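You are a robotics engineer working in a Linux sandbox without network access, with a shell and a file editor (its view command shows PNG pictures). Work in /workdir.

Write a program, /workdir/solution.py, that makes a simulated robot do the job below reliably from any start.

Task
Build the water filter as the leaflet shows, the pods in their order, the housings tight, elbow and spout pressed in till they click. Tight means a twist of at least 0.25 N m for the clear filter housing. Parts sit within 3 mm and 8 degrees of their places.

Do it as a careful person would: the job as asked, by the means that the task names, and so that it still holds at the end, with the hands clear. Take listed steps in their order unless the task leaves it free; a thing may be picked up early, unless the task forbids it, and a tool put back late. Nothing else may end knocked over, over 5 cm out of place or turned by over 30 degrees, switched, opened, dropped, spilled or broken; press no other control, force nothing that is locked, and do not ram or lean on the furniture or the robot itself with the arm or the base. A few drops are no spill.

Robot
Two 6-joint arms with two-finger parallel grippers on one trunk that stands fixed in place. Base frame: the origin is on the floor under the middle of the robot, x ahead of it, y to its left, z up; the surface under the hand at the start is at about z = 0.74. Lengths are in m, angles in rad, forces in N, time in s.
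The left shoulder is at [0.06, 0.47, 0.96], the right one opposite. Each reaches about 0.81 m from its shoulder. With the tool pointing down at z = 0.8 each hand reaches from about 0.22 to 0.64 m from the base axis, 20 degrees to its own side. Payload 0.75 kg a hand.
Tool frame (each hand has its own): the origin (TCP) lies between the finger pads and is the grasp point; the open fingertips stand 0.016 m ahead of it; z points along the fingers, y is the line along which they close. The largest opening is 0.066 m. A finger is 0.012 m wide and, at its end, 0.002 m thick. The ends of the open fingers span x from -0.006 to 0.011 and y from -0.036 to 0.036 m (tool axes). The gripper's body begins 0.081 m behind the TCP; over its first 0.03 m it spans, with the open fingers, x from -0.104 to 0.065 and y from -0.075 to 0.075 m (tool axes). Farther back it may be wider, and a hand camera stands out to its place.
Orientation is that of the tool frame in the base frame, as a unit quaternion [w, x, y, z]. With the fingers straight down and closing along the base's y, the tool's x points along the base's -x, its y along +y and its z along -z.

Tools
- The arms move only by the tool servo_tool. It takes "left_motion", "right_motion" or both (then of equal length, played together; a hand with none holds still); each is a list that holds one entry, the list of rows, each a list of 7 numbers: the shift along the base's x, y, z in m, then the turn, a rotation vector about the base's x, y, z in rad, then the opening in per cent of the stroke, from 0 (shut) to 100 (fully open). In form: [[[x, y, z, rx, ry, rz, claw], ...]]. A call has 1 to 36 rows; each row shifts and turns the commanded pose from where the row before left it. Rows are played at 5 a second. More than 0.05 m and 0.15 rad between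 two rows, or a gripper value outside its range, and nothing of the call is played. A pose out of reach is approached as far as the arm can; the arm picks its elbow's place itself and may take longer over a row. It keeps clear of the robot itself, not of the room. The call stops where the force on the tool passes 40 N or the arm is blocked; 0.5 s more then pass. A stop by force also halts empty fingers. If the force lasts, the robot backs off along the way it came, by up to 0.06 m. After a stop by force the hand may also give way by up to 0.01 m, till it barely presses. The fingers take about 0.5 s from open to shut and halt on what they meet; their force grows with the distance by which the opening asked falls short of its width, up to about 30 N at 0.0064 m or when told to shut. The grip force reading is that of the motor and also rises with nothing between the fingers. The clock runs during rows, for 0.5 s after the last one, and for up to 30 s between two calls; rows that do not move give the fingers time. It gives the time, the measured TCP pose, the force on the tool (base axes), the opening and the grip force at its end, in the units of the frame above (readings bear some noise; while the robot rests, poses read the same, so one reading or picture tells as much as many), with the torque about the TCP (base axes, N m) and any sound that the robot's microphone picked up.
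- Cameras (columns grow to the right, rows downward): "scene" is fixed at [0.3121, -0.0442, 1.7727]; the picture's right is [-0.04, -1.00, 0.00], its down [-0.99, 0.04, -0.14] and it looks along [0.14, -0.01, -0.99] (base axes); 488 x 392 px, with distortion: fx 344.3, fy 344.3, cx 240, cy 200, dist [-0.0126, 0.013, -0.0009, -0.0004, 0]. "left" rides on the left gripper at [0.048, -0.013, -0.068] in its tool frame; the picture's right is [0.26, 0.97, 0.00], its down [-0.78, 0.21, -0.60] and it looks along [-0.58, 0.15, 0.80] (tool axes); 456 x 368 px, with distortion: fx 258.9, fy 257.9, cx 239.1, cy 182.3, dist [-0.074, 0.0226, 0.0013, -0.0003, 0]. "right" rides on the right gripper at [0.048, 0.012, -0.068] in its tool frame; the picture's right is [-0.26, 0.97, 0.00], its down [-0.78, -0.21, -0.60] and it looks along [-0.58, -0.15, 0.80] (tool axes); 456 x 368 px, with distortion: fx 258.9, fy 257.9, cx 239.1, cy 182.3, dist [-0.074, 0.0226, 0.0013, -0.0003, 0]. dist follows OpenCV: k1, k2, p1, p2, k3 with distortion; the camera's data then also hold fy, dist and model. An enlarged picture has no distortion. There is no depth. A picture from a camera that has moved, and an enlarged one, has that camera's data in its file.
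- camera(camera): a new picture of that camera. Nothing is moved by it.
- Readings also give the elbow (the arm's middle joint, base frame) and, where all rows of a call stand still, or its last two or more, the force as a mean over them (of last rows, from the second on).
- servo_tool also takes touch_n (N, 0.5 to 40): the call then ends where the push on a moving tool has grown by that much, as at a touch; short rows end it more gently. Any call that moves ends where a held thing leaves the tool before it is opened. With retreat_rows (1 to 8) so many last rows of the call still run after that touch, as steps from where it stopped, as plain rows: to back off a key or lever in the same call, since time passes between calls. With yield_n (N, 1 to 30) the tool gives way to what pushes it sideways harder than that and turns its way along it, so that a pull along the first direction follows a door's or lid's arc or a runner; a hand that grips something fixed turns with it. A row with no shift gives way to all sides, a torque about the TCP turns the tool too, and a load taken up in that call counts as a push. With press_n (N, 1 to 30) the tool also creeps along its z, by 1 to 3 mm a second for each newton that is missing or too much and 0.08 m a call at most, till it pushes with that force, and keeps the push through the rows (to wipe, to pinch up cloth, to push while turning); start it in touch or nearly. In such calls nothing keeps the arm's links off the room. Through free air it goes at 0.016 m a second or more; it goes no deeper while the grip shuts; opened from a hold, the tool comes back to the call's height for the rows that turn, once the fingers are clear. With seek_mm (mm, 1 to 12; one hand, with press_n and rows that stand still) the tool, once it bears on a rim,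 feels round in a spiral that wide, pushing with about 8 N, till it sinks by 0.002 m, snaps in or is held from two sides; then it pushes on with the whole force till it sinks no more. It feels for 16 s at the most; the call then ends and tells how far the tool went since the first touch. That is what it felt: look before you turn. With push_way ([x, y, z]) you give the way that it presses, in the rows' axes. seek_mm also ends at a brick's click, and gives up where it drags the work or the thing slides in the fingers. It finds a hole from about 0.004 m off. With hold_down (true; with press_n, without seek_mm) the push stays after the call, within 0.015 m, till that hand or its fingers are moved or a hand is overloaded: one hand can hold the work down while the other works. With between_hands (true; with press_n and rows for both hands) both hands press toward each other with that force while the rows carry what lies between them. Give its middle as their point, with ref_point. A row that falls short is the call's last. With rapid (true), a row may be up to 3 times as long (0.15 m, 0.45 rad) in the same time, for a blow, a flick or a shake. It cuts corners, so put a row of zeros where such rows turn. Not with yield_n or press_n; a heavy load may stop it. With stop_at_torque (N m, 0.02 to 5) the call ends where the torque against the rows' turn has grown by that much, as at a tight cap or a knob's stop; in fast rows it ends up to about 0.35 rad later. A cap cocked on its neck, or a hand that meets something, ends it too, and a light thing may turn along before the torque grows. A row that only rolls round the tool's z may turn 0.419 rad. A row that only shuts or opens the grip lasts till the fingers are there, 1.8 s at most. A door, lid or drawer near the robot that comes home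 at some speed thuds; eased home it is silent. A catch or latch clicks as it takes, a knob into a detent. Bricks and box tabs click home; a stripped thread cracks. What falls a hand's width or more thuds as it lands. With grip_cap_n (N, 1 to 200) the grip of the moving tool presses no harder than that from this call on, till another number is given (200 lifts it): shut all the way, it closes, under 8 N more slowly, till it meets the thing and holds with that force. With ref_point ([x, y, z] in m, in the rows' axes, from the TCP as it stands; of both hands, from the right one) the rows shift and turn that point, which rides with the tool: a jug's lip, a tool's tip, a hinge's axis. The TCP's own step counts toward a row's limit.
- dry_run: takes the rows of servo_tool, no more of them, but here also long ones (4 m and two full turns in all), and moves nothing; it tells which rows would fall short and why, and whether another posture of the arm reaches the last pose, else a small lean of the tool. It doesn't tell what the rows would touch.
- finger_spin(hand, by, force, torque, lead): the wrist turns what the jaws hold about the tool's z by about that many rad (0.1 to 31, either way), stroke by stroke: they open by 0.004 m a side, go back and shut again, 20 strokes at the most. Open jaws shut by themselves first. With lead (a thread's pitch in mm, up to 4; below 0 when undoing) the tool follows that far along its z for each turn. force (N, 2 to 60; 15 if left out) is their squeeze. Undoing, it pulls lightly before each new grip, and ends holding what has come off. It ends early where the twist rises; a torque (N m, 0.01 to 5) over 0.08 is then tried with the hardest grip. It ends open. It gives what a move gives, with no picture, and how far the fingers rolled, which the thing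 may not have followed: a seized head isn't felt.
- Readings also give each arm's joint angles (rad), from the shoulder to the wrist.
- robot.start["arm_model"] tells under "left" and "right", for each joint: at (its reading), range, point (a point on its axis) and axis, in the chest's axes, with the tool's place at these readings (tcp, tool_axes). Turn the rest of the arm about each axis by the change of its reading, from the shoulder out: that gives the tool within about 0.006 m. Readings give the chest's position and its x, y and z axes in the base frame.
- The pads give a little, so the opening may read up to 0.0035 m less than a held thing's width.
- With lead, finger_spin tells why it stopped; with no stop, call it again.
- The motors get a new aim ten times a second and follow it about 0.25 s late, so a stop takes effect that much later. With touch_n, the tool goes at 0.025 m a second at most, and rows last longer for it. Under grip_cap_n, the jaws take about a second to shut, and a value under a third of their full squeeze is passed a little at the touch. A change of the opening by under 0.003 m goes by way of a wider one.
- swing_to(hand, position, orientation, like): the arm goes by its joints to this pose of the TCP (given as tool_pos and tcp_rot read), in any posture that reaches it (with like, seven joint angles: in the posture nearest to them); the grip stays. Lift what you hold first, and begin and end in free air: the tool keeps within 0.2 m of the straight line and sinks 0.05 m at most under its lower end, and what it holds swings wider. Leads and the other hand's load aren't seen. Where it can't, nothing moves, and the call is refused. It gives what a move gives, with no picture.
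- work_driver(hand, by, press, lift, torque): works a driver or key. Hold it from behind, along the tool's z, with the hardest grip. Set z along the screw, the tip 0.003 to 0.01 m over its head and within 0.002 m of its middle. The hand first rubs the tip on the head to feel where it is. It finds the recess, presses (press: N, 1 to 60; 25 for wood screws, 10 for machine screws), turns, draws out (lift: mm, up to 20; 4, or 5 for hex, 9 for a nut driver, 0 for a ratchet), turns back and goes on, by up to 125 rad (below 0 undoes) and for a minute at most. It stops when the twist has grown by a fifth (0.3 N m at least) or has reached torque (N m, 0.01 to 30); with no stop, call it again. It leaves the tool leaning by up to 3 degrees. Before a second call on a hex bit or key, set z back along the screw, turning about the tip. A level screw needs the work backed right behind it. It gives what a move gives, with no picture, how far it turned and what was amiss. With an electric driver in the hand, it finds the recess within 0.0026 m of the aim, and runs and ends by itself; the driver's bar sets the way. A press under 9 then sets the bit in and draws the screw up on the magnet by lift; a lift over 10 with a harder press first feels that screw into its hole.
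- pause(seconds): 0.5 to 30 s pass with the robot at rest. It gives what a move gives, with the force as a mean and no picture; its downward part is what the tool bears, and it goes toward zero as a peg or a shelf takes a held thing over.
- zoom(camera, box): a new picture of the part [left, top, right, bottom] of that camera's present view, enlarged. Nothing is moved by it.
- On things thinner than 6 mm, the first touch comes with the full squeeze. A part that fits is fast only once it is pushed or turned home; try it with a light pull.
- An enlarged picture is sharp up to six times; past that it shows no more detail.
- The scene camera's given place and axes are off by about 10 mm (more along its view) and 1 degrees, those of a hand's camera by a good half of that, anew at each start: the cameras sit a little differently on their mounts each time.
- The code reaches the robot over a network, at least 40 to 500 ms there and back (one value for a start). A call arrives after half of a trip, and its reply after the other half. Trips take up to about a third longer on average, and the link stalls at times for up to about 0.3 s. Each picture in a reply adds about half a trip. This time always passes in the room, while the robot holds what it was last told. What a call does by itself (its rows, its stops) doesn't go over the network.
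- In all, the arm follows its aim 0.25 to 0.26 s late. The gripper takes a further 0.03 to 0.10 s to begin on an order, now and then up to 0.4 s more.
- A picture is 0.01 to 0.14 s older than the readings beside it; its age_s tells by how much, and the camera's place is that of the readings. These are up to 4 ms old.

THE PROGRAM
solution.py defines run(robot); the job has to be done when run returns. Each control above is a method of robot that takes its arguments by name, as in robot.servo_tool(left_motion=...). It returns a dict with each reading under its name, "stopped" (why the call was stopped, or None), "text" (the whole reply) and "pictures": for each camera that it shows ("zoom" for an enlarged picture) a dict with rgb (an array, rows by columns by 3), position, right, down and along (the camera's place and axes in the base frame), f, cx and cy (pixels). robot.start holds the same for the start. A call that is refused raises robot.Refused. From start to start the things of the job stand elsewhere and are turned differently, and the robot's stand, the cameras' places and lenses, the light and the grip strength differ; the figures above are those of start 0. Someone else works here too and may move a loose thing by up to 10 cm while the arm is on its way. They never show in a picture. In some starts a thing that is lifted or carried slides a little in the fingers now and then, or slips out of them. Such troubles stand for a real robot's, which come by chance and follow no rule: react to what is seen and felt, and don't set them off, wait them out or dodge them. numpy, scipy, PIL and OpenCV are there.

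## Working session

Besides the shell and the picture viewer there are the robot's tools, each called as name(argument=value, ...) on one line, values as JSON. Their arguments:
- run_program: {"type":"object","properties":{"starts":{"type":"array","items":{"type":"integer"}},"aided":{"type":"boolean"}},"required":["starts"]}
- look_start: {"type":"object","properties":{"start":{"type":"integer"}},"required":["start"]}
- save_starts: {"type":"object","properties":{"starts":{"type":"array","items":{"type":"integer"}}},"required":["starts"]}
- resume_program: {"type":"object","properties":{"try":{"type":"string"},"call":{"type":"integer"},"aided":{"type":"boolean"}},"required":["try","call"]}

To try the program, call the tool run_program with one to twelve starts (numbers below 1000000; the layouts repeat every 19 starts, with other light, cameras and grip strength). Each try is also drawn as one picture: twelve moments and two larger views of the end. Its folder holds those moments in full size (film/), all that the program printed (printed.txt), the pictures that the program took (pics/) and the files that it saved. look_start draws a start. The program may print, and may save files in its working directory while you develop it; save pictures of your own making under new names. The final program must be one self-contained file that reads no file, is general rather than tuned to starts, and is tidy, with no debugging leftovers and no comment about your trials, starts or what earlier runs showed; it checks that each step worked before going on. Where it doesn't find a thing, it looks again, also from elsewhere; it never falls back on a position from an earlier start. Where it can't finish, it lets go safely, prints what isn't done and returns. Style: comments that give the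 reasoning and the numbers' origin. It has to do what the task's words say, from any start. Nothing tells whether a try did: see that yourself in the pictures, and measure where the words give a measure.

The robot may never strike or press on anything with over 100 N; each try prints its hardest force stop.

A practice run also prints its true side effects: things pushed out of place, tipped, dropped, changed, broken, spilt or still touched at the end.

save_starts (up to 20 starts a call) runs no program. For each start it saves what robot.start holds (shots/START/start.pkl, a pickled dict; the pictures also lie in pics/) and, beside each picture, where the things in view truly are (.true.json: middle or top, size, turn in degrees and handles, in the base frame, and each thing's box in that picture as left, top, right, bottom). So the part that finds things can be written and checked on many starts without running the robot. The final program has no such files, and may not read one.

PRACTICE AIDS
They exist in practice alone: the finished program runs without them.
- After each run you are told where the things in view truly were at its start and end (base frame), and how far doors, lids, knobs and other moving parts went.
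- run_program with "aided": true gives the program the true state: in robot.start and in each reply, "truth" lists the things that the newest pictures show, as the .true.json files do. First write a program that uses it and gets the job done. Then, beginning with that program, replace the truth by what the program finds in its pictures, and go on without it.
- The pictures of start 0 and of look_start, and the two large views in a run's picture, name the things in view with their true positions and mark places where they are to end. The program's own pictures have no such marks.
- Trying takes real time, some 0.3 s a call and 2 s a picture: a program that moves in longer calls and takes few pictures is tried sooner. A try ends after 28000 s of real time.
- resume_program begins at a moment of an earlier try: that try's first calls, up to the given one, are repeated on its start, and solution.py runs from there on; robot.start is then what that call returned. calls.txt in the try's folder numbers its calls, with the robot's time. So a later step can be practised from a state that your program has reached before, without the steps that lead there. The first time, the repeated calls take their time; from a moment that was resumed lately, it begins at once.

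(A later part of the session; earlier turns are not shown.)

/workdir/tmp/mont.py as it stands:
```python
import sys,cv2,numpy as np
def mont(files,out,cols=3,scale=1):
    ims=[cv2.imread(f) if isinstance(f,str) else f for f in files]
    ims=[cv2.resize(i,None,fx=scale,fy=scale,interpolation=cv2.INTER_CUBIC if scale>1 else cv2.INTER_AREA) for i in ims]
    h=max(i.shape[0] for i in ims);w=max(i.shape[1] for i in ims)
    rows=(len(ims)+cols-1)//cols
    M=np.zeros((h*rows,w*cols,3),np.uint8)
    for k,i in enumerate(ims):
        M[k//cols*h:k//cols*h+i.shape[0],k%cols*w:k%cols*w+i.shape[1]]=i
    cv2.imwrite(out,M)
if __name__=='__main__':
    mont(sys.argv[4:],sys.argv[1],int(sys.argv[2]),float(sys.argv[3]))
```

run_program(starts=[0,1,2,3,4,5,6])

```text
start 0: the program ran to its end; ended at 94 s after 58 calls; force stops 0; side effects: none; picture: runs/020_start0/film.png
truly, at the start (base frame, m): red sealing ring middle [0.34, 0.17, 0.762], turned -90.0 degrees; steel core tube middle [0.48, -0.265, 0.809], turned -90.0 degrees; blue end cap middle [0.408, 0.05, 0.76], turned -2.0 degrees; red sealing ring middle [0.34, 0.08, 0.762], turned -90.0 degrees; steel core tube middle [0.533, -0.265, 0.809], turned -90.0 degrees; blue end cap middle [0.661, -0.091, 0.748], turned 107.0 degrees; red sealing ring middle [0.34, -0.01, 0.762], turned -90.0 degrees; steel core tube middle [0.586, -0.265, 0.809], turned -90.0 degrees; blue end cap middle [0.422, 0.187, 0.76], turned -47.0 degrees; white cartridge middle [0.454, -0.207, 0.792], turned -115.0 degrees; black cartridge middle [0.651, -0.282, 0.78], turned -22.0 degrees; orange mineral pod middle [0.415, -0.039, 0.762], turned -53.0 degrees; green mineral pod middle [0.411, -0.136, 0.762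], turned 149.0 degrees; yellow mineral pod middle [0.401, -0.272, 0.762], turned 3.0 degrees; purple mineral pod middle [0.32, -0.266, 0.762], turned -38.0 degrees; clear filter housing middle [0.709, 0.08, 0.796], turned -21.0 degrees
truly, at the end (base frame, m): red sealing ring middle [0.34, 0.17, 0.762], turned -90.0 degrees; steel core tube middle [0.48, -0.265, 0.809], turned -90.0 degrees; blue end cap middle [0.408, 0.05, 0.76], turned -2.0 degrees; red sealing ring middle [0.34, 0.08, 0.762], turned -90.0 degrees; steel core tube middle [0.533, -0.265, 0.809], turned -90.0 degrees; blue end cap middle [0.661, -0.091, 0.748], turned 107.0 degrees; red sealing ring middle [0.34, -0.01, 0.762], turned -90.0 degrees; steel core tube middle [0.586, -0.265, 0.809], turned -90.0 degrees; blue end cap middle [0.422, 0.187, 0.76], turned -47.0 degrees; white cartridge middle [0.454, -0.207, 0.792], turned -115.0 degrees; black cartridge middle [0.651, -0.282, 0.78], turned -22.0 degrees; orange mineral pod middle [0.415, -0.039, 0.762], turned -53.0 degrees; green mineral pod middle [0.411, -0.136, 0.762], turned 149.0 degrees; yellow mineral pod middle [0.401, -0.272, 0.762], turned 3.0 degrees; purple mineral pod middle [0.32, -0.266, 0.762], turned -38.0 degrees; clear filter housing middle [0.709, 0.08, 0.796], turned -21.0 degrees

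start 1: the program ran to its end; ended at 109 s after 58 calls; force stops 0; side effects: none; picture: runs/020_start1/film.png
truly, at the start (base frame, m): red sealing ring middle [0.34, 0.17, 0.762], turned -90.0 degrees; steel core tube middle [0.48, -0.265, 0.809], turned -90.0 degrees; blue end cap middle [0.631, -0.157, 0.758], turned -14.0 degrees; red sealing ring middle [0.34, 0.08, 0.762], turned -90.0 degrees; steel core tube middle [0.533, -0.265, 0.809], turned -90.0 degrees; blue end cap middle [0.648, 0.119, 0.748], turned -74.0 degrees; red sealing ring middle [0.34, -0.01, 0.762], turned -90.0 degrees; steel core tube middle [0.586, -0.265, 0.809], turned -90.0 degrees; blue end cap middle [0.404, 0.101, 0.76], turned 18.0 degrees; white cartridge middle [0.683, -0.291, 0.78], turned -111.0 degrees; black cartridge middle [0.654, -0.096, 0.78], turned -83.0 degrees; orange mineral pod middle [0.369, -0.245, 0.762], turned -179.0 degrees; green mineral pod middle [0.479, 0.185, 0.762], turned 73.0 degrees; yellow mineral pod middle [0.305, -0.209, 0.762], turned -165.0 degrees; purple mineral pod middle [0.27, -0.099, 0.75], turned -134.0 degrees; clear filter housing middle [0.679, 0.2, 0.796], turned 129.0 degrees
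truly, at the end (base frame, m): red sealing ring middle [0.34, 0.17, 0.762], turned -90.0 degrees; steel core tube middle [0.48, -0.265, 0.809], turned -90.0 degrees; blue end cap middle [0.631, -0.157, 0.758], turned -14.0 degrees; red sealing ring middle [0.34, 0.08, 0.762], turned -90.0 degrees; steel core tube middle [0.533, -0.265, 0.809], turned -90.0 degrees; blue end cap middle [0.648, 0.119, 0.748], turned -74.0 degrees; red sealing ring middle [0.34, -0.01, 0.762], turned -90.0 degrees; steel core tube middle [0.586, -0.265, 0.809], turned -90.0 degrees; blue end cap middle [0.404, 0.101, 0.76], turned 18.0 degrees; white cartridge middle [0.683, -0.291, 0.78], turned -111.0 degrees; black cartridge middle [0.654, -0.096, 0.78], turned -83.0 degrees; orange mineral pod middle [0.369, -0.245, 0.762], turned -179.0 degrees; green mineral pod middle [0.479, 0.185, 0.762], turned 73.0 degrees; yellow mineral pod middle [0.305, -0.209, 0.762], turned -165.0 degrees; purple mineral pod middle [0.27, -0.099, 0.75], turned -134.0 degrees; clear filter housing middle [0.679, 0.2, 0.796], turned 129.0 degrees

start 2: the program ran to its end; ended at 111 s after 58 calls; force stops 0; side effects: none; picture: runs/020_start2/film.png
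truly, at the start (base frame, m): red sealing ring middle [0.34, 0.17, 0.762], turned -90.0 degrees; steel core tube middle [0.48, -0.265, 0.809], turned -90.0 degrees; blue end cap middle [0.411, 0.146, 0.76], turned 134.0 degrees; red sealing ring middle [0.34, 0.08, 0.762], turned -90.0 degrees; steel core tube middle [0.533, -0.265, 0.809], turned -90.0 degrees; blue end cap middle [0.589, 0.182, 0.76], turned -12.0 degrees; red sealing ring middle [0.34, -0.01, 0.762], turned -90.0 degrees; steel core tube middle [0.586, -0.265, 0.809], turned -90.0 degrees; blue end cap middle [0.419, -0.117, 0.76], turned -139.0 degrees; white cartridge middle [0.683, -0.258, 0.759], turned 92.0 degrees; black cartridge middle [0.691, -0.173, 0.76], turned 90.0 degrees; orange mineral pod middle [0.278, -0.189, 0.757], turned 35.0 degrees; green mineral pod middle [0.278, -0.094, 0.757], turned 102.0 degrees; yellow mineral pod middle [0.361, -0.237, 0.762], turned 42.0 degrees; purple mineral pod middle [0.432, -0.261, 0.762], turned -9.0 degrees; clear filter housing middle [0.471, 0.247, 0.808], turned 1.0 degrees
truly, at the end (base frame, m): red sealing ring middle [0.34, 0.17, 0.762], turned -90.0 degrees; steel core tube middle [0.48, -0.265, 0.809], turned -90.0 degrees; blue end cap middle [0.411, 0.146, 0.76], turned 134.0 degrees; red sealing ring middle [0.34, 0.08, 0.762], turned -90.0 degrees; steel core tube middle [0.533, -0.265, 0.809], turned -90.0 degrees; blue end cap middle [0.589, 0.182, 0.76], turned -12.0 degrees; red sealing ring middle [0.34, -0.01, 0.762], turned -90.0 degrees; steel core tube middle [0.586, -0.265, 0.809], turned -90.0 degrees; blue end cap middle [0.419, -0.117, 0.76], turned -139.0 degrees; white cartridge middle [0.683, -0.258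, 0.759], turned 92.0 degrees; black cartridge middle [0.691, -0.173, 0.76], turned 90.0 degrees; orange mineral pod middle [0.278, -0.189, 0.757], turned 35.0 degrees; green mineral pod middle [0.278, -0.094, 0.757], turned 102.0 degrees; yellow mineral pod middle [0.361, -0.237, 0.762], turned 42.0 degrees; purple mineral pod middle [0.432, -0.261, 0.762], turned -9.0 degrees; clear filter housing middle [0.471, 0.247, 0.808], turned 1.0 degrees

start 3: the program ran to its end; ended at 103 s after 58 calls; force stops 0; side effects: none; picture: runs/020_start3/film.png
truly, at the start (base frame, m): red sealing ring middle [0.34, 0.17, 0.762], turned -90.0 degrees; steel core tube middle [0.48, -0.265, 0.809], turned -90.0 degrees; blue end cap middle [0.332, 0.26, 0.76], turned 129.0 degrees; red sealing ring middle [0.34, 0.08, 0.762], turned -90.0 degrees; steel core tube middle [0.533, -0.265, 0.809], turned -90.0 degrees; blue end cap middle [0.585, 0.196, 0.76], turned -10.0 degrees; red sealing ring middle [0.34, -0.01, 0.762], turned -90.0 degrees; steel core tube middle [0.586, -0.265, 0.809], turned -90.0 degrees; blue end cap middle [0.268, -0.039, 0.748], turned 31.0 degrees; white cartridge middle [0.401, -0.272, 0.792], turned -18.0 degrees; black cartridge middle [0.661, -0.102, 0.78], turned 137.0 degrees; orange mineral pod middle [0.355, -0.078, 0.762], turned -158.0 degrees; green mineral pod middle [0.46, -0.161, 0.762], turned -116.0 degrees; yellow mineral pod middle [0.279, -0.305, 0.757], turned -107.0 degrees; purple mineral pod middle [0.456, -0.037, 0.762], turned -95.0 degrees; clear filter housing middle [0.533, 0.285, 0.808], turned -103.0 degrees
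truly, at the end (base frame, m): red sealing ring middle [0.34, 0.17, 0.762], turned -90.0 degrees; steel core tube middle [0.48, -0.265, 0.809], turned -90.0 degrees; blue end cap middle [0.332, 0.26, 0.76], turned 129.0 degrees; red sealing ring middle [0.34, 0.08, 0.762], turned -90.0 degrees; steel core tube middle [0.533, -0.265, 0.809], turned -90.0 degrees; blue end cap middle [0.585, 0.196, 0.76], turned -10.0 degrees; red sealing ring middle [0.34, -0.01, 0.762], turned -90.0 degrees; steel core tube middle [0.586, -0.265, 0.809], turned -90.0 degrees; blue end cap middle [0.268, -0.039, 0.748], turned 31.0 degrees; white cartridge middle [0.401, -0.272, 0.792], turned -18.0 degrees; black cartridge middle [0.661, -0.102, 0.78], turned 137.0 degrees; orange mineral pod middle [0.355, -0.078, 0.762], turned -158.0 degrees; green mineral pod middle [0.46, -0.161, 0.762], turned -116.0 degrees; yellow mineral pod middle [0.279, -0.305, 0.757], turned -107.0 degrees; purple mineral pod middle [0.456, -0.037, 0.762], turned -95.0 degrees; clear filter housing middle [0.533, 0.285, 0.808], turned -103.0 degrees

start 4: the program ran to its end; ended at 106 s after 59 calls; force stops 0; side effects: none; picture: runs/020_start4/film.png
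truly, at the start (base frame, m): red sealing ring middle [0.39, 0.12, 0.762], turned -90.0 degrees; steel core tube middle [0.53, -0.315, 0.809], turned -90.0 degrees; blue end cap middle [0.318, 0.151, 0.748], turned 11.0 degrees; red sealing ring middle [0.39, 0.03, 0.762], turned -90.0 degrees; steel core tube middle [0.583, -0.315, 0.809], turned -90.0 degrees; blue end cap middle [0.321, -0.018, 0.754], turned -92.0 degrees; red sealing ring middle [0.39, -0.06, 0.762], turned -90.0 degrees; steel core tube middle [0.636, -0.315, 0.809], turned -90.0 degrees; blue end cap middle [0.41, -0.222, 0.76], turned 108.0 degrees; white cartridge middle [0.716, -0.362, 0.78], turned 136.0 degrees; black cartridge middle [0.492, -0.132, 0.792], turned 113.0 degrees; orange mineral pod middle [0.357, -0.159, 0.762], turned 35.0 degrees; green mineral pod middle [0.32, -0.237, 0.755], turned -51.0 degrees; yellow mineral pod middle [0.376, -0.362, 0.762], turned 56.0 degrees; purple mineral pod middle [0.722, -0.301, 0.75], turned -95.0 degrees; clear filter housing middle [0.737, 0.15, 0.802], turned 167.0 degrees
truly, at the end (base frame, m): red sealing ring middle [0.39, 0.12, 0.762], turned -90.0 degrees; steel core tube middle [0.53, -0.315, 0.809], turned -90.0 degrees; blue end cap middle [0.318, 0.151, 0.748], turned 11.0 degrees; red sealing ring middle [0.39, 0.03, 0.762], turned -90.0 degrees; steel core tube middle [0.583, -0.315, 0.809], turned -90.0 degrees; blue end cap middle [0.321, -0.018, 0.754], turned -92.0 degrees; red sealing ring middle [0.39, -0.06, 0.762], turned -90.0 degrees; steel core tube middle [0.636, -0.315, 0.809], turned -90.0 degrees; blue end cap middle [0.41, -0.222, 0.76], turned 108.0 degrees; white cartridge middle [0.716, -0.362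, 0.78], turned 136.0 degrees; black cartridge middle [0.492, -0.132, 0.792], turned 113.0 degrees; orange mineral pod middle [0.357, -0.159, 0.762], turned 35.0 degrees; green mineral pod middle [0.32, -0.237, 0.755], turned -51.0 degrees; yellow mineral pod middle [0.376, -0.362, 0.762], turned 56.0 degrees; purple mineral pod middle [0.722, -0.301, 0.75], turned -95.0 degrees; clear filter housing middle [0.737, 0.15, 0.802], turned 167.0 degrees

start 5: the program ran to its end; ended at 98 s after 59 calls; force stops 0; side effects: none; picture: runs/020_start5/film.png
truly, at the start (base frame, m): red sealing ring middle [0.39, 0.17, 0.762], turned -90.0 degrees; steel core tube middle [0.53, -0.265, 0.809], turned -90.0 degrees; blue end cap middle [0.59, 0.261, 0.76], turned -114.0 degrees; red sealing ring middle [0.39, 0.08, 0.762], turned -90.0 degrees; steel core tube middle [0.583, -0.265, 0.809], turned -90.0 degrees; blue end cap middle [0.427, -0.197, 0.76], turned -170.0 degrees; red sealing ring middle [0.39, -0.01, 0.762], turned -90.0 degrees; steel core tube middle [0.636, -0.265, 0.809], turned -90.0 degrees; blue end cap middle [0.414, 0.253, 0.76], turned -26.0 degrees; white cartridge middle [0.379, -0.311, 0.792], turned -110.0 degrees; black cartridge middle [0.462, -0.064, 0.792], turned 61.0 degrees; orange mineral pod middle [0.319, -0.098, 0.75], turned 170.0 degrees; green mineral pod middle [0.457, -0.136, 0.762], turned 116.0 degrees; yellow mineral pod middle [0.457, -0.269, 0.762], turned -4.0 degrees; purple mineral pod middle [0.33, -0.242, 0.758], turned -148.0 degrees; clear filter housing middle [0.743, 0.282, 0.769], turned -88.0 degrees
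truly, at the end (base frame, m): red sealing ring middle [0.39, 0.17, 0.762], turned -90.0 degrees; steel core tube middle [0.53, -0.265, 0.809], turned -90.0 degrees; blue end cap middle [0.59, 0.261, 0.76], turned -114.0 degrees; red sealing ring middle [0.39, 0.08, 0.762], turned -90.0 degrees; steel core tube middle [0.583, -0.265, 0.809], turned -90.0 degrees; blue end cap middle [0.427, -0.197, 0.76], turned -170.0 degrees; red sealing ring middle [0.39, -0.01, 0.762], turned -90.0 degrees; steel core tube middle [0.636, -0.265, 0.809], turned -90.0 degrees; blue end cap middle [0.414, 0.253, 0.76], turned -26.0 degrees; white cartridge middle [0.379, -0.311, 0.792], turned -110.0 degrees; black cartridge middle [0.462, -0.064, 0.792], turned 61.0 degrees; orange mineral pod middle [0.319, -0.098, 0.75], turned 170.0 degrees; green mineral pod middle [0.457, -0.136, 0.762], turned 116.0 degrees; yellow mineral pod middle [0.457, -0.269, 0.762], turned -4.0 degrees; purple mineral pod middle [0.33, -0.242, 0.758], turned -148.0 degrees; clear filter housing middle [0.743, 0.282, 0.769], turned -88.0 degrees

start 6: the program ran to its end; ended at 94 s after 58 calls; force stops 0; side effects: none; picture: runs/020_start6/film.png
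truly, at the start (base frame, m): red sealing ring middle [0.34, 0.17, 0.762], turned -90.0 degrees; steel core tube middle [0.48, -0.265, 0.809], turned -90.0 degrees; blue end cap middle [0.417, 0.186, 0.76], turned -64.0 degrees; red sealing ring middle [0.34, 0.08, 0.762], turned -90.0 degrees; steel core tube middle [0.533, -0.265, 0.809], turned -90.0 degrees; blue end cap middle [0.64, 0.069, 0.754], turned 120.0 degrees; red sealing ring middle [0.34, -0.01, 0.762], turned -90.0 degrees; steel core tube middle [0.586, -0.265, 0.809], turned -90.0 degrees; blue end cap middle [0.675, -0.135, 0.748], turned 55.0 degrees; white cartridge middle [0.669, -0.067, 0.78], turned 144.0 degrees; black cartridge middle [0.349, -0.317, 0.792], turned -134.0 degrees; orange mineral pod middle [0.372, -0.229, 0.762], turned -122.0 degrees; green mineral pod middle [0.281, -0.195, 0.758], turned 7.0 degrees; yellow mineral pod middle [0.635, -0.245, 0.758], turned -175.0 degrees; purple mineral pod middle [0.429, -0.012, 0.762], turned 120.0 degrees; clear filter housing middle [0.498, 0.246, 0.808], turned 160.0 degrees
truly, at the end (base frame, m): red sealing ring middle [0.34, 0.17, 0.762], turned -90.0 degrees; steel core tube middle [0.48, -0.265, 0.809], turned -90.0 degrees; blue end cap middle [0.417, 0.186, 0.76], turned -64.0 degrees; red sealing ring middle [0.34, 0.08, 0.762], turned -90.0 degrees; steel core tube middle [0.533, -0.265, 0.809], turned -90.0 degrees; blue end cap middle [0.64, 0.069, 0.754], turned 120.0 degrees; red sealing ring middle [0.34, -0.01, 0.762], turned -90.0 degrees; steel core tube middle [0.586, -0.265, 0.809], turned -90.0 degrees; blue end cap middle [0.675, -0.135, 0.748], turned 55.0 degrees; white cartridge middle [0.669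, -0.067, 0.78], turned 144.0 degrees; black cartridge middle [0.349, -0.317, 0.792], turned -134.0 degrees; orange mineral pod middle [0.372, -0.229, 0.762], turned -122.0 degrees; green mineral pod middle [0.281, -0.195, 0.758], turned 7.0 degrees; yellow mineral pod middle [0.635, -0.245, 0.758], turned -175.0 degrees; purple mineral pod middle [0.429, -0.012, 0.762], turned 120.0 degrees; clear filter housing middle [0.498, 0.246, 0.808], turned 160.0 degrees
```

```bash
cd /workdir && for d in runs/020_start*; do echo $d; grep -E "survey|PRINT|CHECK|STOP" $d/log.txt | cut -c1-200; done; python tmp/mont.py tmp/a.png 4 0.64 runs/020_start*/v/s0*.jpg; df -h /workdir | tail -1
```

```text
runs/020_start0
  57   71.5 survey -> missing [] weak [] (12c 20.2s)
  58   93.7 CHECKPOINT fetch_early white cartridge at station 1 real 163s cpu 33s mem 347MB
runs/020_start1
  57   81.5 survey -> missing [] weak [] (12c 22.0s)
  58  108.9 CHECKPOINT fetch_early white cartridge at station 1 real 196s cpu 35s mem 358MB
runs/020_start2
  57   83.8 survey -> missing ['cap'] weak [] (12c 21.0s)
  58  110.8 CHECKPOINT fetch_early white cartridge at station 1 real 192s cpu 34s mem 359MB
runs/020_start3
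  57   79.3 survey -> missing [] weak [] (12c 19.0s)
  58  103.0 CHECKPOINT fetch_early white cartridge at station 1 real 177s cpu 32s mem 357MB
runs/020_start4
  58   80.8 survey -> missing ['housing'] weak [] (12c 19.8s)
  59  105.5 CHECKPOINT fetch_early white cartridge at station 1 real 178s cpu 32s mem 351MB
runs/020_start5
  58   74.2 survey -> missing ['cap'] weak [] (12c 20.9s)
  59   97.6 CHECKPOINT fetch_early white cartridge at station 1 real 177s cpu 34s mem 354MB
runs/020_start6
  57   71.6 survey -> missing ['orange pod'] weak [] (12c 20.3s)
  58   93.8 CHECKPOINT fetch_early white cartridge at station 1 real 177s cpu 34s mem 352MB
/dev/vda        252G  2.1G   80G   3% /
```

View /workdir/tmp/a.png

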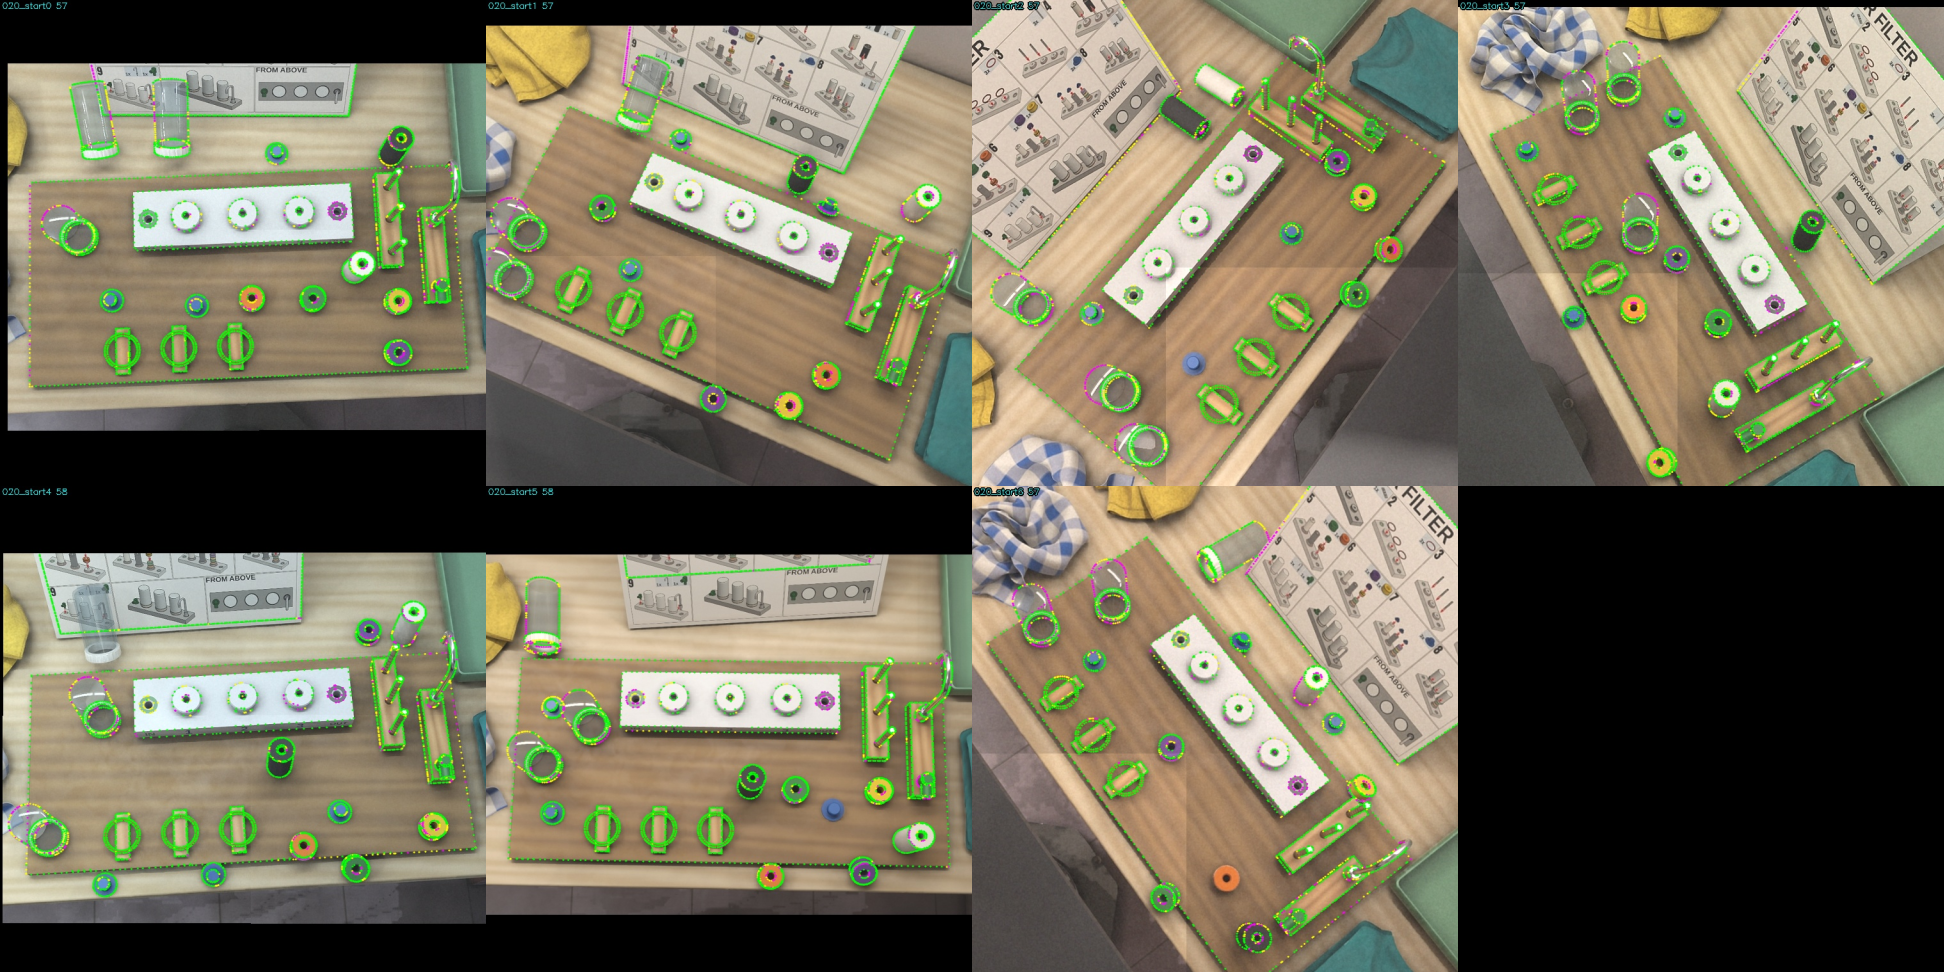

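run_program(starts=[7,8,9,10,11,12])

```text
start 7: the program ran to its end; ended at 76 s after 48 calls; force stops 0; side effects: none; picture: runs/021_start7/film.png
truly, at the start (base frame, m): red sealing ring middle [0.34, 0.17, 0.762], turned -90.0 degrees; steel core tube middle [0.48, -0.265, 0.809], turned -90.0 degrees; blue end cap middle [0.643, 0.032, 0.754], turned 119.0 degrees; red sealing ring middle [0.34, 0.08, 0.762], turned -90.0 degrees; steel core tube middle [0.533, -0.265, 0.809], turned -90.0 degrees; blue end cap middle [0.272, -0.136, 0.748], turned 146.0 degrees; red sealing ring middle [0.34, -0.01, 0.762], turned -90.0 degrees; steel core tube middle [0.586, -0.265, 0.809], turned -90.0 degrees; blue end cap middle [0.519, 0.271, 0.76], turned 98.0 degrees; white cartridge middle [0.647, -0.238, 0.78], turned 102.0 degrees; black cartridge middle [0.402, -0.184, 0.792], turned 127.0 degrees; orange mineral pod middle [0.442, -0.113, 0.762], turned -113.0 degrees; green mineral pod middle [0.464, -0.026, 0.762], turned -100.0 degrees; yellow mineral pod middle [0.3, -0.306, 0.762], turned 117.0 degrees; purple mineral pod middle [0.428, 0.109, 0.762], turned 135.0 degrees; clear filter housing middle [0.663, 0.152, 0.796], turned 101.0 degrees
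truly, at the end (base frame, m): red sealing ring middle [0.34, 0.17, 0.762], turned -90.0 degrees; steel core tube middle [0.48, -0.265, 0.809], turned -90.0 degrees; blue end cap middle [0.643, 0.032, 0.754], turned 119.0 degrees; red sealing ring middle [0.34, 0.08, 0.762], turned -90.0 degrees; steel core tube middle [0.533, -0.265, 0.809], turned -90.0 degrees; blue end cap middle [0.272, -0.136, 0.748], turned 146.0 degrees; red sealing ring middle [0.34, -0.01, 0.762], turned -90.0 degrees; steel core tube middle [0.586, -0.265, 0.809], turned -90.0 degrees; blue end cap middle [0.519, 0.271, 0.76], turned 98.0 degrees; white cartridge middle [0.647, -0.238, 0.78], turned 102.0 degrees; black cartridge middle [0.402, -0.184, 0.792], turned 127.0 degrees; orange mineral pod middle [0.442, -0.113, 0.762], turned -113.0 degrees; green mineral pod middle [0.464, -0.026, 0.762], turned -100.0 degrees; yellow mineral pod middle [0.3, -0.306, 0.762], turned 117.0 degrees; purple mineral pod middle [0.428, 0.109, 0.762], turned 135.0 degrees; clear filter housing middle [0.663, 0.152, 0.796], turned 101.0 degrees
not done: ring at station 1, ring at station 2, ring at station 3, tube at station 1, tube at station 2, tube at station 3, white cartridge at station 1, black cartridge at station 2, orange pod at station 3, green pod at station 3, yellow pod at station 3, purple pod at station 3, cap at station 1, cap at station 2, cap at station 3, housing at station 2, housing at station 1, housing at station 3, elbow, spout
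CRASH <run_path>.Stopped: the right arm stopped: stopped in row 4 (right hand): the arm was blocked; the commanded pose is now the measured one

start 8: the program ran to its end; ended at 108 s after 58 calls; force stops 0; side effects: none; picture: runs/021_start8/film.png
truly, at the start (base frame, m): red sealing ring middle [0.34, 0.17, 0.762], turned -90.0 degrees; steel core tube middle [0.48, -0.265, 0.809], turned -90.0 degrees; blue end cap middle [0.429, 0.075, 0.76], turned -178.0 degrees; red sealing ring middle [0.34, 0.08, 0.762], turned -90.0 degrees; steel core tube middle [0.533, -0.265, 0.809], turned -90.0 degrees; blue end cap middle [0.588, 0.204, 0.76], turned 52.0 degrees; red sealing ring middle [0.34, -0.01, 0.762], turned -90.0 degrees; steel core tube middle [0.586, -0.265, 0.809], turned -90.0 degrees; blue end cap middle [0.679, -0.186, 0.748], turned -106.0 degrees; white cartridge middle [0.303, -0.315, 0.792], turned 121.0 degrees; black cartridge middle [0.646, -0.085, 0.78], turned 67.0 degrees; orange mineral pod middle [0.439, -0.132, 0.762], turned 93.0 degrees; green mineral pod middle [0.281, -0.084, 0.758], turned -98.0 degrees; yellow mineral pod middle [0.27, -0.204, 0.756], turned 74.0 degrees; purple mineral pod middle [0.415, -0.214, 0.762], turned 65.0 degrees; clear filter housing middle [0.701, 0.12, 0.796], turned -95.0 degrees
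truly, at the end (base frame, m): red sealing ring middle [0.34, 0.17, 0.762], turned -90.0 degrees; steel core tube middle [0.48, -0.265, 0.809], turned -90.0 degrees; blue end cap middle [0.429, 0.075, 0.76], turned -178.0 degrees; red sealing ring middle [0.34, 0.08, 0.762], turned -90.0 degrees; steel core tube middle [0.533, -0.265, 0.809], turned -90.0 degrees; blue end cap middle [0.588, 0.204, 0.76], turned 52.0 degrees; red sealing ring middle [0.34, -0.01, 0.762], turned -90.0 degrees; steel core tube middle [0.586, -0.265, 0.809], turned -90.0 degrees; blue end cap middle [0.679, -0.186, 0.748], turned -106.0 degrees; white cartridge middle [0.303, -0.315, 0.792], turned 121.0 degrees; black cartridge middle [0.646, -0.085, 0.78], turned 67.0 degrees; orange mineral pod middle [0.439, -0.132, 0.762], turned 93.0 degrees; green mineral pod middle [0.281, -0.084, 0.758], turned -98.0 degrees; yellow mineral pod middle [0.27, -0.204, 0.756], turned 74.0 degrees; purple mineral pod middle [0.415, -0.214, 0.762], turned 65.0 degrees; clear filter housing middle [0.701, 0.12, 0.796], turned -95.0 degrees

start 9: the program ran to its end; ended at 103 s after 58 calls; force stops 0; side effects: none; picture: runs/021_start9/film.png
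truly, at the start (base frame, m): red sealing ring middle [0.34, 0.17, 0.762], turned -90.0 degrees; steel core tube middle [0.48, -0.265, 0.809], turned -90.0 degrees; blue end cap middle [0.368, 0.273, 0.76], turned -134.0 degrees; red sealing ring middle [0.34, 0.08, 0.762], turned -90.0 degrees; steel core tube middle [0.533, -0.265, 0.809], turned -90.0 degrees; blue end cap middle [0.632, 0.115, 0.757], turned -118.0 degrees; red sealing ring middle [0.34, -0.01, 0.762], turned -90.0 degrees; steel core tube middle [0.586, -0.265, 0.809], turned -90.0 degrees; blue end cap middle [0.669, -0.294, 0.748], turned -69.0 degrees; white cartridge middle [0.56, 0.191, 0.792], turned 0.0 degrees; black cartridge middle [0.676, 0.044, 0.78], turned 108.0 degrees; orange mineral pod middle [0.294, -0.242, 0.762], turned 83.0 degrees; green mineral pod middle [0.271, -0.335, 0.756], turned 136.0 degrees; yellow mineral pod middle [0.386, -0.251, 0.762], turned 46.0 degrees; purple mineral pod middle [0.424, -0.165, 0.762], turned -177.0 degrees; clear filter housing middle [0.52, 0.28, 0.808], turned -79.0 degrees
truly, at the end (base frame, m): red sealing ring middle [0.34, 0.17, 0.762], turned -90.0 degrees; steel core tube middle [0.48, -0.265, 0.809], turned -90.0 degrees; blue end cap middle [0.368, 0.273, 0.76], turned -134.0 degrees; red sealing ring middle [0.34, 0.08, 0.762], turned -90.0 degrees; steel core tube middle [0.533, -0.265, 0.809], turned -90.0 degrees; blue end cap middle [0.632, 0.115, 0.757], turned -118.0 degrees; red sealing ring middle [0.34, -0.01, 0.762], turned -90.0 degrees; steel core tube middle [0.586, -0.265, 0.809], turned -90.0 degrees; blue end cap middle [0.669, -0.294, 0.748], turned -69.0 degrees; white cartridge middle [0.56, 0.191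, 0.792], turned 0.0 degrees; black cartridge middle [0.676, 0.044, 0.78], turned 108.0 degrees; orange mineral pod middle [0.294, -0.242, 0.762], turned 83.0 degrees; green mineral pod middle [0.271, -0.335, 0.756], turned 136.0 degrees; yellow mineral pod middle [0.386, -0.251, 0.762], turned 46.0 degrees; purple mineral pod middle [0.424, -0.165, 0.762], turned -177.0 degrees; clear filter housing middle [0.52, 0.28, 0.808], turned -79.0 degrees

start 10: the program ran to its end; ended at 92 s after 58 calls; force stops 0; side effects: none; picture: runs/021_start10/film.png
truly, at the start (base frame, m): red sealing ring middle [0.34, 0.17, 0.762], turned -90.0 degrees; steel core tube middle [0.48, -0.265, 0.809], turned -90.0 degrees; blue end cap middle [0.27, 0.112, 0.748], turned -94.0 degrees; red sealing ring middle [0.34, 0.08, 0.762], turned -90.0 degrees; steel core tube middle [0.533, -0.265, 0.809], turned -90.0 degrees; blue end cap middle [0.415, 0.061, 0.76], turned -49.0 degrees; red sealing ring middle [0.34, -0.01, 0.762], turned -90.0 degrees; steel core tube middle [0.586, -0.265, 0.809], turned -90.0 degrees; blue end cap middle [0.361, -0.078, 0.76], turned 61.0 degrees; white cartridge middle [0.646, 0.031, 0.78], turned 178.0 degrees; black cartridge middle [0.292, -0.202, 0.792], turned 84.0 degrees; orange mineral pod middle [0.656, -0.245, 0.75], turned -177.0 degrees; green mineral pod middle [0.279, -0.118, 0.757], turned -43.0 degrees; yellow mineral pod middle [0.37, -0.189, 0.762], turned 51.0 degrees; purple mineral pod middle [0.442, -0.12, 0.762], turned 12.0 degrees; clear filter housing middle [0.619, 0.216, 0.808], turned 123.0 degrees
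truly, at the end (base frame, m): red sealing ring middle [0.34, 0.17, 0.762], turned -90.0 degrees; steel core tube middle [0.48, -0.265, 0.809], turned -90.0 degrees; blue end cap middle [0.27, 0.112, 0.748], turned -94.0 degrees; red sealing ring middle [0.34, 0.08, 0.762], turned -90.0 degrees; steel core tube middle [0.533, -0.265, 0.809], turned -90.0 degrees; blue end cap middle [0.415, 0.061, 0.76], turned -49.0 degrees; red sealing ring middle [0.34, -0.01, 0.762], turned -90.0 degrees; steel core tube middle [0.586, -0.265, 0.809], turned -90.0 degrees; blue end cap middle [0.361, -0.078, 0.76], turned 61.0 degrees; white cartridge middle [0.646, 0.031, 0.78], turned 178.0 degrees; black cartridge middle [0.292, -0.202, 0.792], turned 84.0 degrees; orange mineral pod middle [0.656, -0.245, 0.75], turned -177.0 degrees; green mineral pod middle [0.279, -0.118, 0.757], turned -43.0 degrees; yellow mineral pod middle [0.37, -0.189, 0.762], turned 51.0 degrees; purple mineral pod middle [0.442, -0.12, 0.762], turned 12.0 degrees; clear filter housing middle [0.619, 0.216, 0.808], turned 123.0 degrees

start 11: the program ran to its end; ended at 103 s after 58 calls; force stops 0; side effects: none; picture: runs/021_start11/film.png
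truly, at the start (base frame, m): red sealing ring middle [0.34, 0.17, 0.762], turned -90.0 degrees; steel core tube middle [0.48, -0.265, 0.809], turned -90.0 degrees; blue end cap middle [0.656, -0.097, 0.748], turned -52.0 degrees; red sealing ring middle [0.34, 0.08, 0.762], turned -90.0 degrees; steel core tube middle [0.533, -0.265, 0.809], turned -90.0 degrees; blue end cap middle [0.331, -0.098, 0.76], turned -116.0 degrees; red sealing ring middle [0.34, -0.01, 0.762], turned -90.0 degrees; steel core tube middle [0.586, -0.265, 0.809], turned -90.0 degrees; blue end cap middle [0.272, -0.12, 0.754], turned -12.0 degrees; white cartridge middle [0.429, -0.258, 0.792], turned -64.0 degrees; black cartridge middle [0.41, 0.105, 0.792], turned 102.0 degrees; orange mineral pod middle [0.381, -0.187, 0.762], turned 9.0 degrees; green mineral pod middle [0.439, -0.03, 0.762], turned -15.0 degrees; yellow mineral pod middle [0.305, -0.34, 0.762], turned -164.0 degrees; purple mineral pod middle [0.399, -0.102, 0.762], turned -21.0 degrees; clear filter housing middle [0.615, 0.275, 0.808], turned -170.0 degrees
truly, at the end (base frame, m): red sealing ring middle [0.34, 0.17, 0.762], turned -90.0 degrees; steel core tube middle [0.48, -0.265, 0.809], turned -90.0 degrees; blue end cap middle [0.656, -0.097, 0.748], turned -52.0 degrees; red sealing ring middle [0.34, 0.08, 0.762], turned -90.0 degrees; steel core tube middle [0.533, -0.265, 0.809], turned -90.0 degrees; blue end cap middle [0.331, -0.098, 0.76], turned -116.0 degrees; red sealing ring middle [0.34, -0.01, 0.762], turned -90.0 degrees; steel core tube middle [0.586, -0.265, 0.809], turned -90.0 degrees; blue end cap middle [0.272, -0.12, 0.754], turned -12.0 degrees; white cartridge middle [0.429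, -0.258, 0.792], turned -64.0 degrees; black cartridge middle [0.41, 0.105, 0.792], turned 102.0 degrees; orange mineral pod middle [0.381, -0.187, 0.762], turned 9.0 degrees; green mineral pod middle [0.439, -0.03, 0.762], turned -15.0 degrees; yellow mineral pod middle [0.305, -0.34, 0.762], turned -164.0 degrees; purple mineral pod middle [0.399, -0.102, 0.762], turned -21.0 degrees; clear filter housing middle [0.615, 0.275, 0.808], turned -170.0 degrees

start 12: the program ran to its end; ended at 103 s after 58 calls; force stops 0; side effects: none; picture: runs/021_start12/film.png
truly, at the start (base frame, m): red sealing ring middle [0.34, 0.12, 0.762], turned -90.0 degrees; steel core tube middle [0.48, -0.315, 0.809], turned -90.0 degrees; red sealing ring middle [0.34, 0.03, 0.762], turned -90.0 degrees; steel core tube middle [0.533, -0.315, 0.809], turned -90.0 degrees; blue end cap middle [0.275, -0.018, 0.754], turned 83.0 degrees; red sealing ring middle [0.34, -0.06, 0.762], turned -90.0 degrees; steel core tube middle [0.586, -0.315, 0.809], turned -90.0 degrees; blue end cap middle [0.272, -0.138, 0.748], turned -60.0 degrees; white cartridge middle [0.696, -0.391, 0.759], turned -88.0 degrees; black cartridge middle [0.426, 0.035, 0.792], turned -6.0 degrees; orange mineral pod middle [0.282, -0.374, 0.759], turned 102.0 degrees; green mineral pod middle [0.439, 0.102, 0.762], turned -86.0 degrees; yellow mineral pod middle [0.402, -0.312, 0.762], turned 146.0 degrees; purple mineral pod middle [0.367, -0.192, 0.762], turned 89.0 degrees; clear filter housing middle [0.709, 0.2, 0.768], turned -83.0 degrees; clear filter housing middle [0.42, -0.109, 0.808], turned 115.0 degrees
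truly, at the end (base frame, m): red sealing ring middle [0.34, 0.12, 0.762], turned -90.0 degrees; steel core tube middle [0.48, -0.315, 0.809], turned -90.0 degrees; blue end cap middle [0.477, 0.227, 0.76], turned -126.0 degrees; red sealing ring middle [0.34, 0.03, 0.762], turned -90.0 degrees; steel core tube middle [0.533, -0.315, 0.809], turned -90.0 degrees; blue end cap middle [0.275, -0.018, 0.754], turned 83.0 degrees; red sealing ring middle [0.34, -0.06, 0.762], turned -90.0 degrees; steel core tube middle [0.586, -0.315, 0.809], turned -90.0 degrees; blue end cap middle [0.272, -0.138, 0.748], turned -60.0 degrees; white cartridge middle [0.696, -0.391, 0.759], turned -88.0 degrees; black cartridge middle [0.426, 0.035, 0.792], turned -6.0 degrees; orange mineral pod middle [0.282, -0.374, 0.759], turned 102.0 degrees; green mineral pod middle [0.439, 0.102, 0.762], turned -86.0 degrees; yellow mineral pod middle [0.402, -0.312, 0.762], turned 146.0 degrees; purple mineral pod middle [0.367, -0.192, 0.762], turned 89.0 degrees; clear filter housing middle [0.709, 0.2, 0.768], turned -83.0 degrees
```

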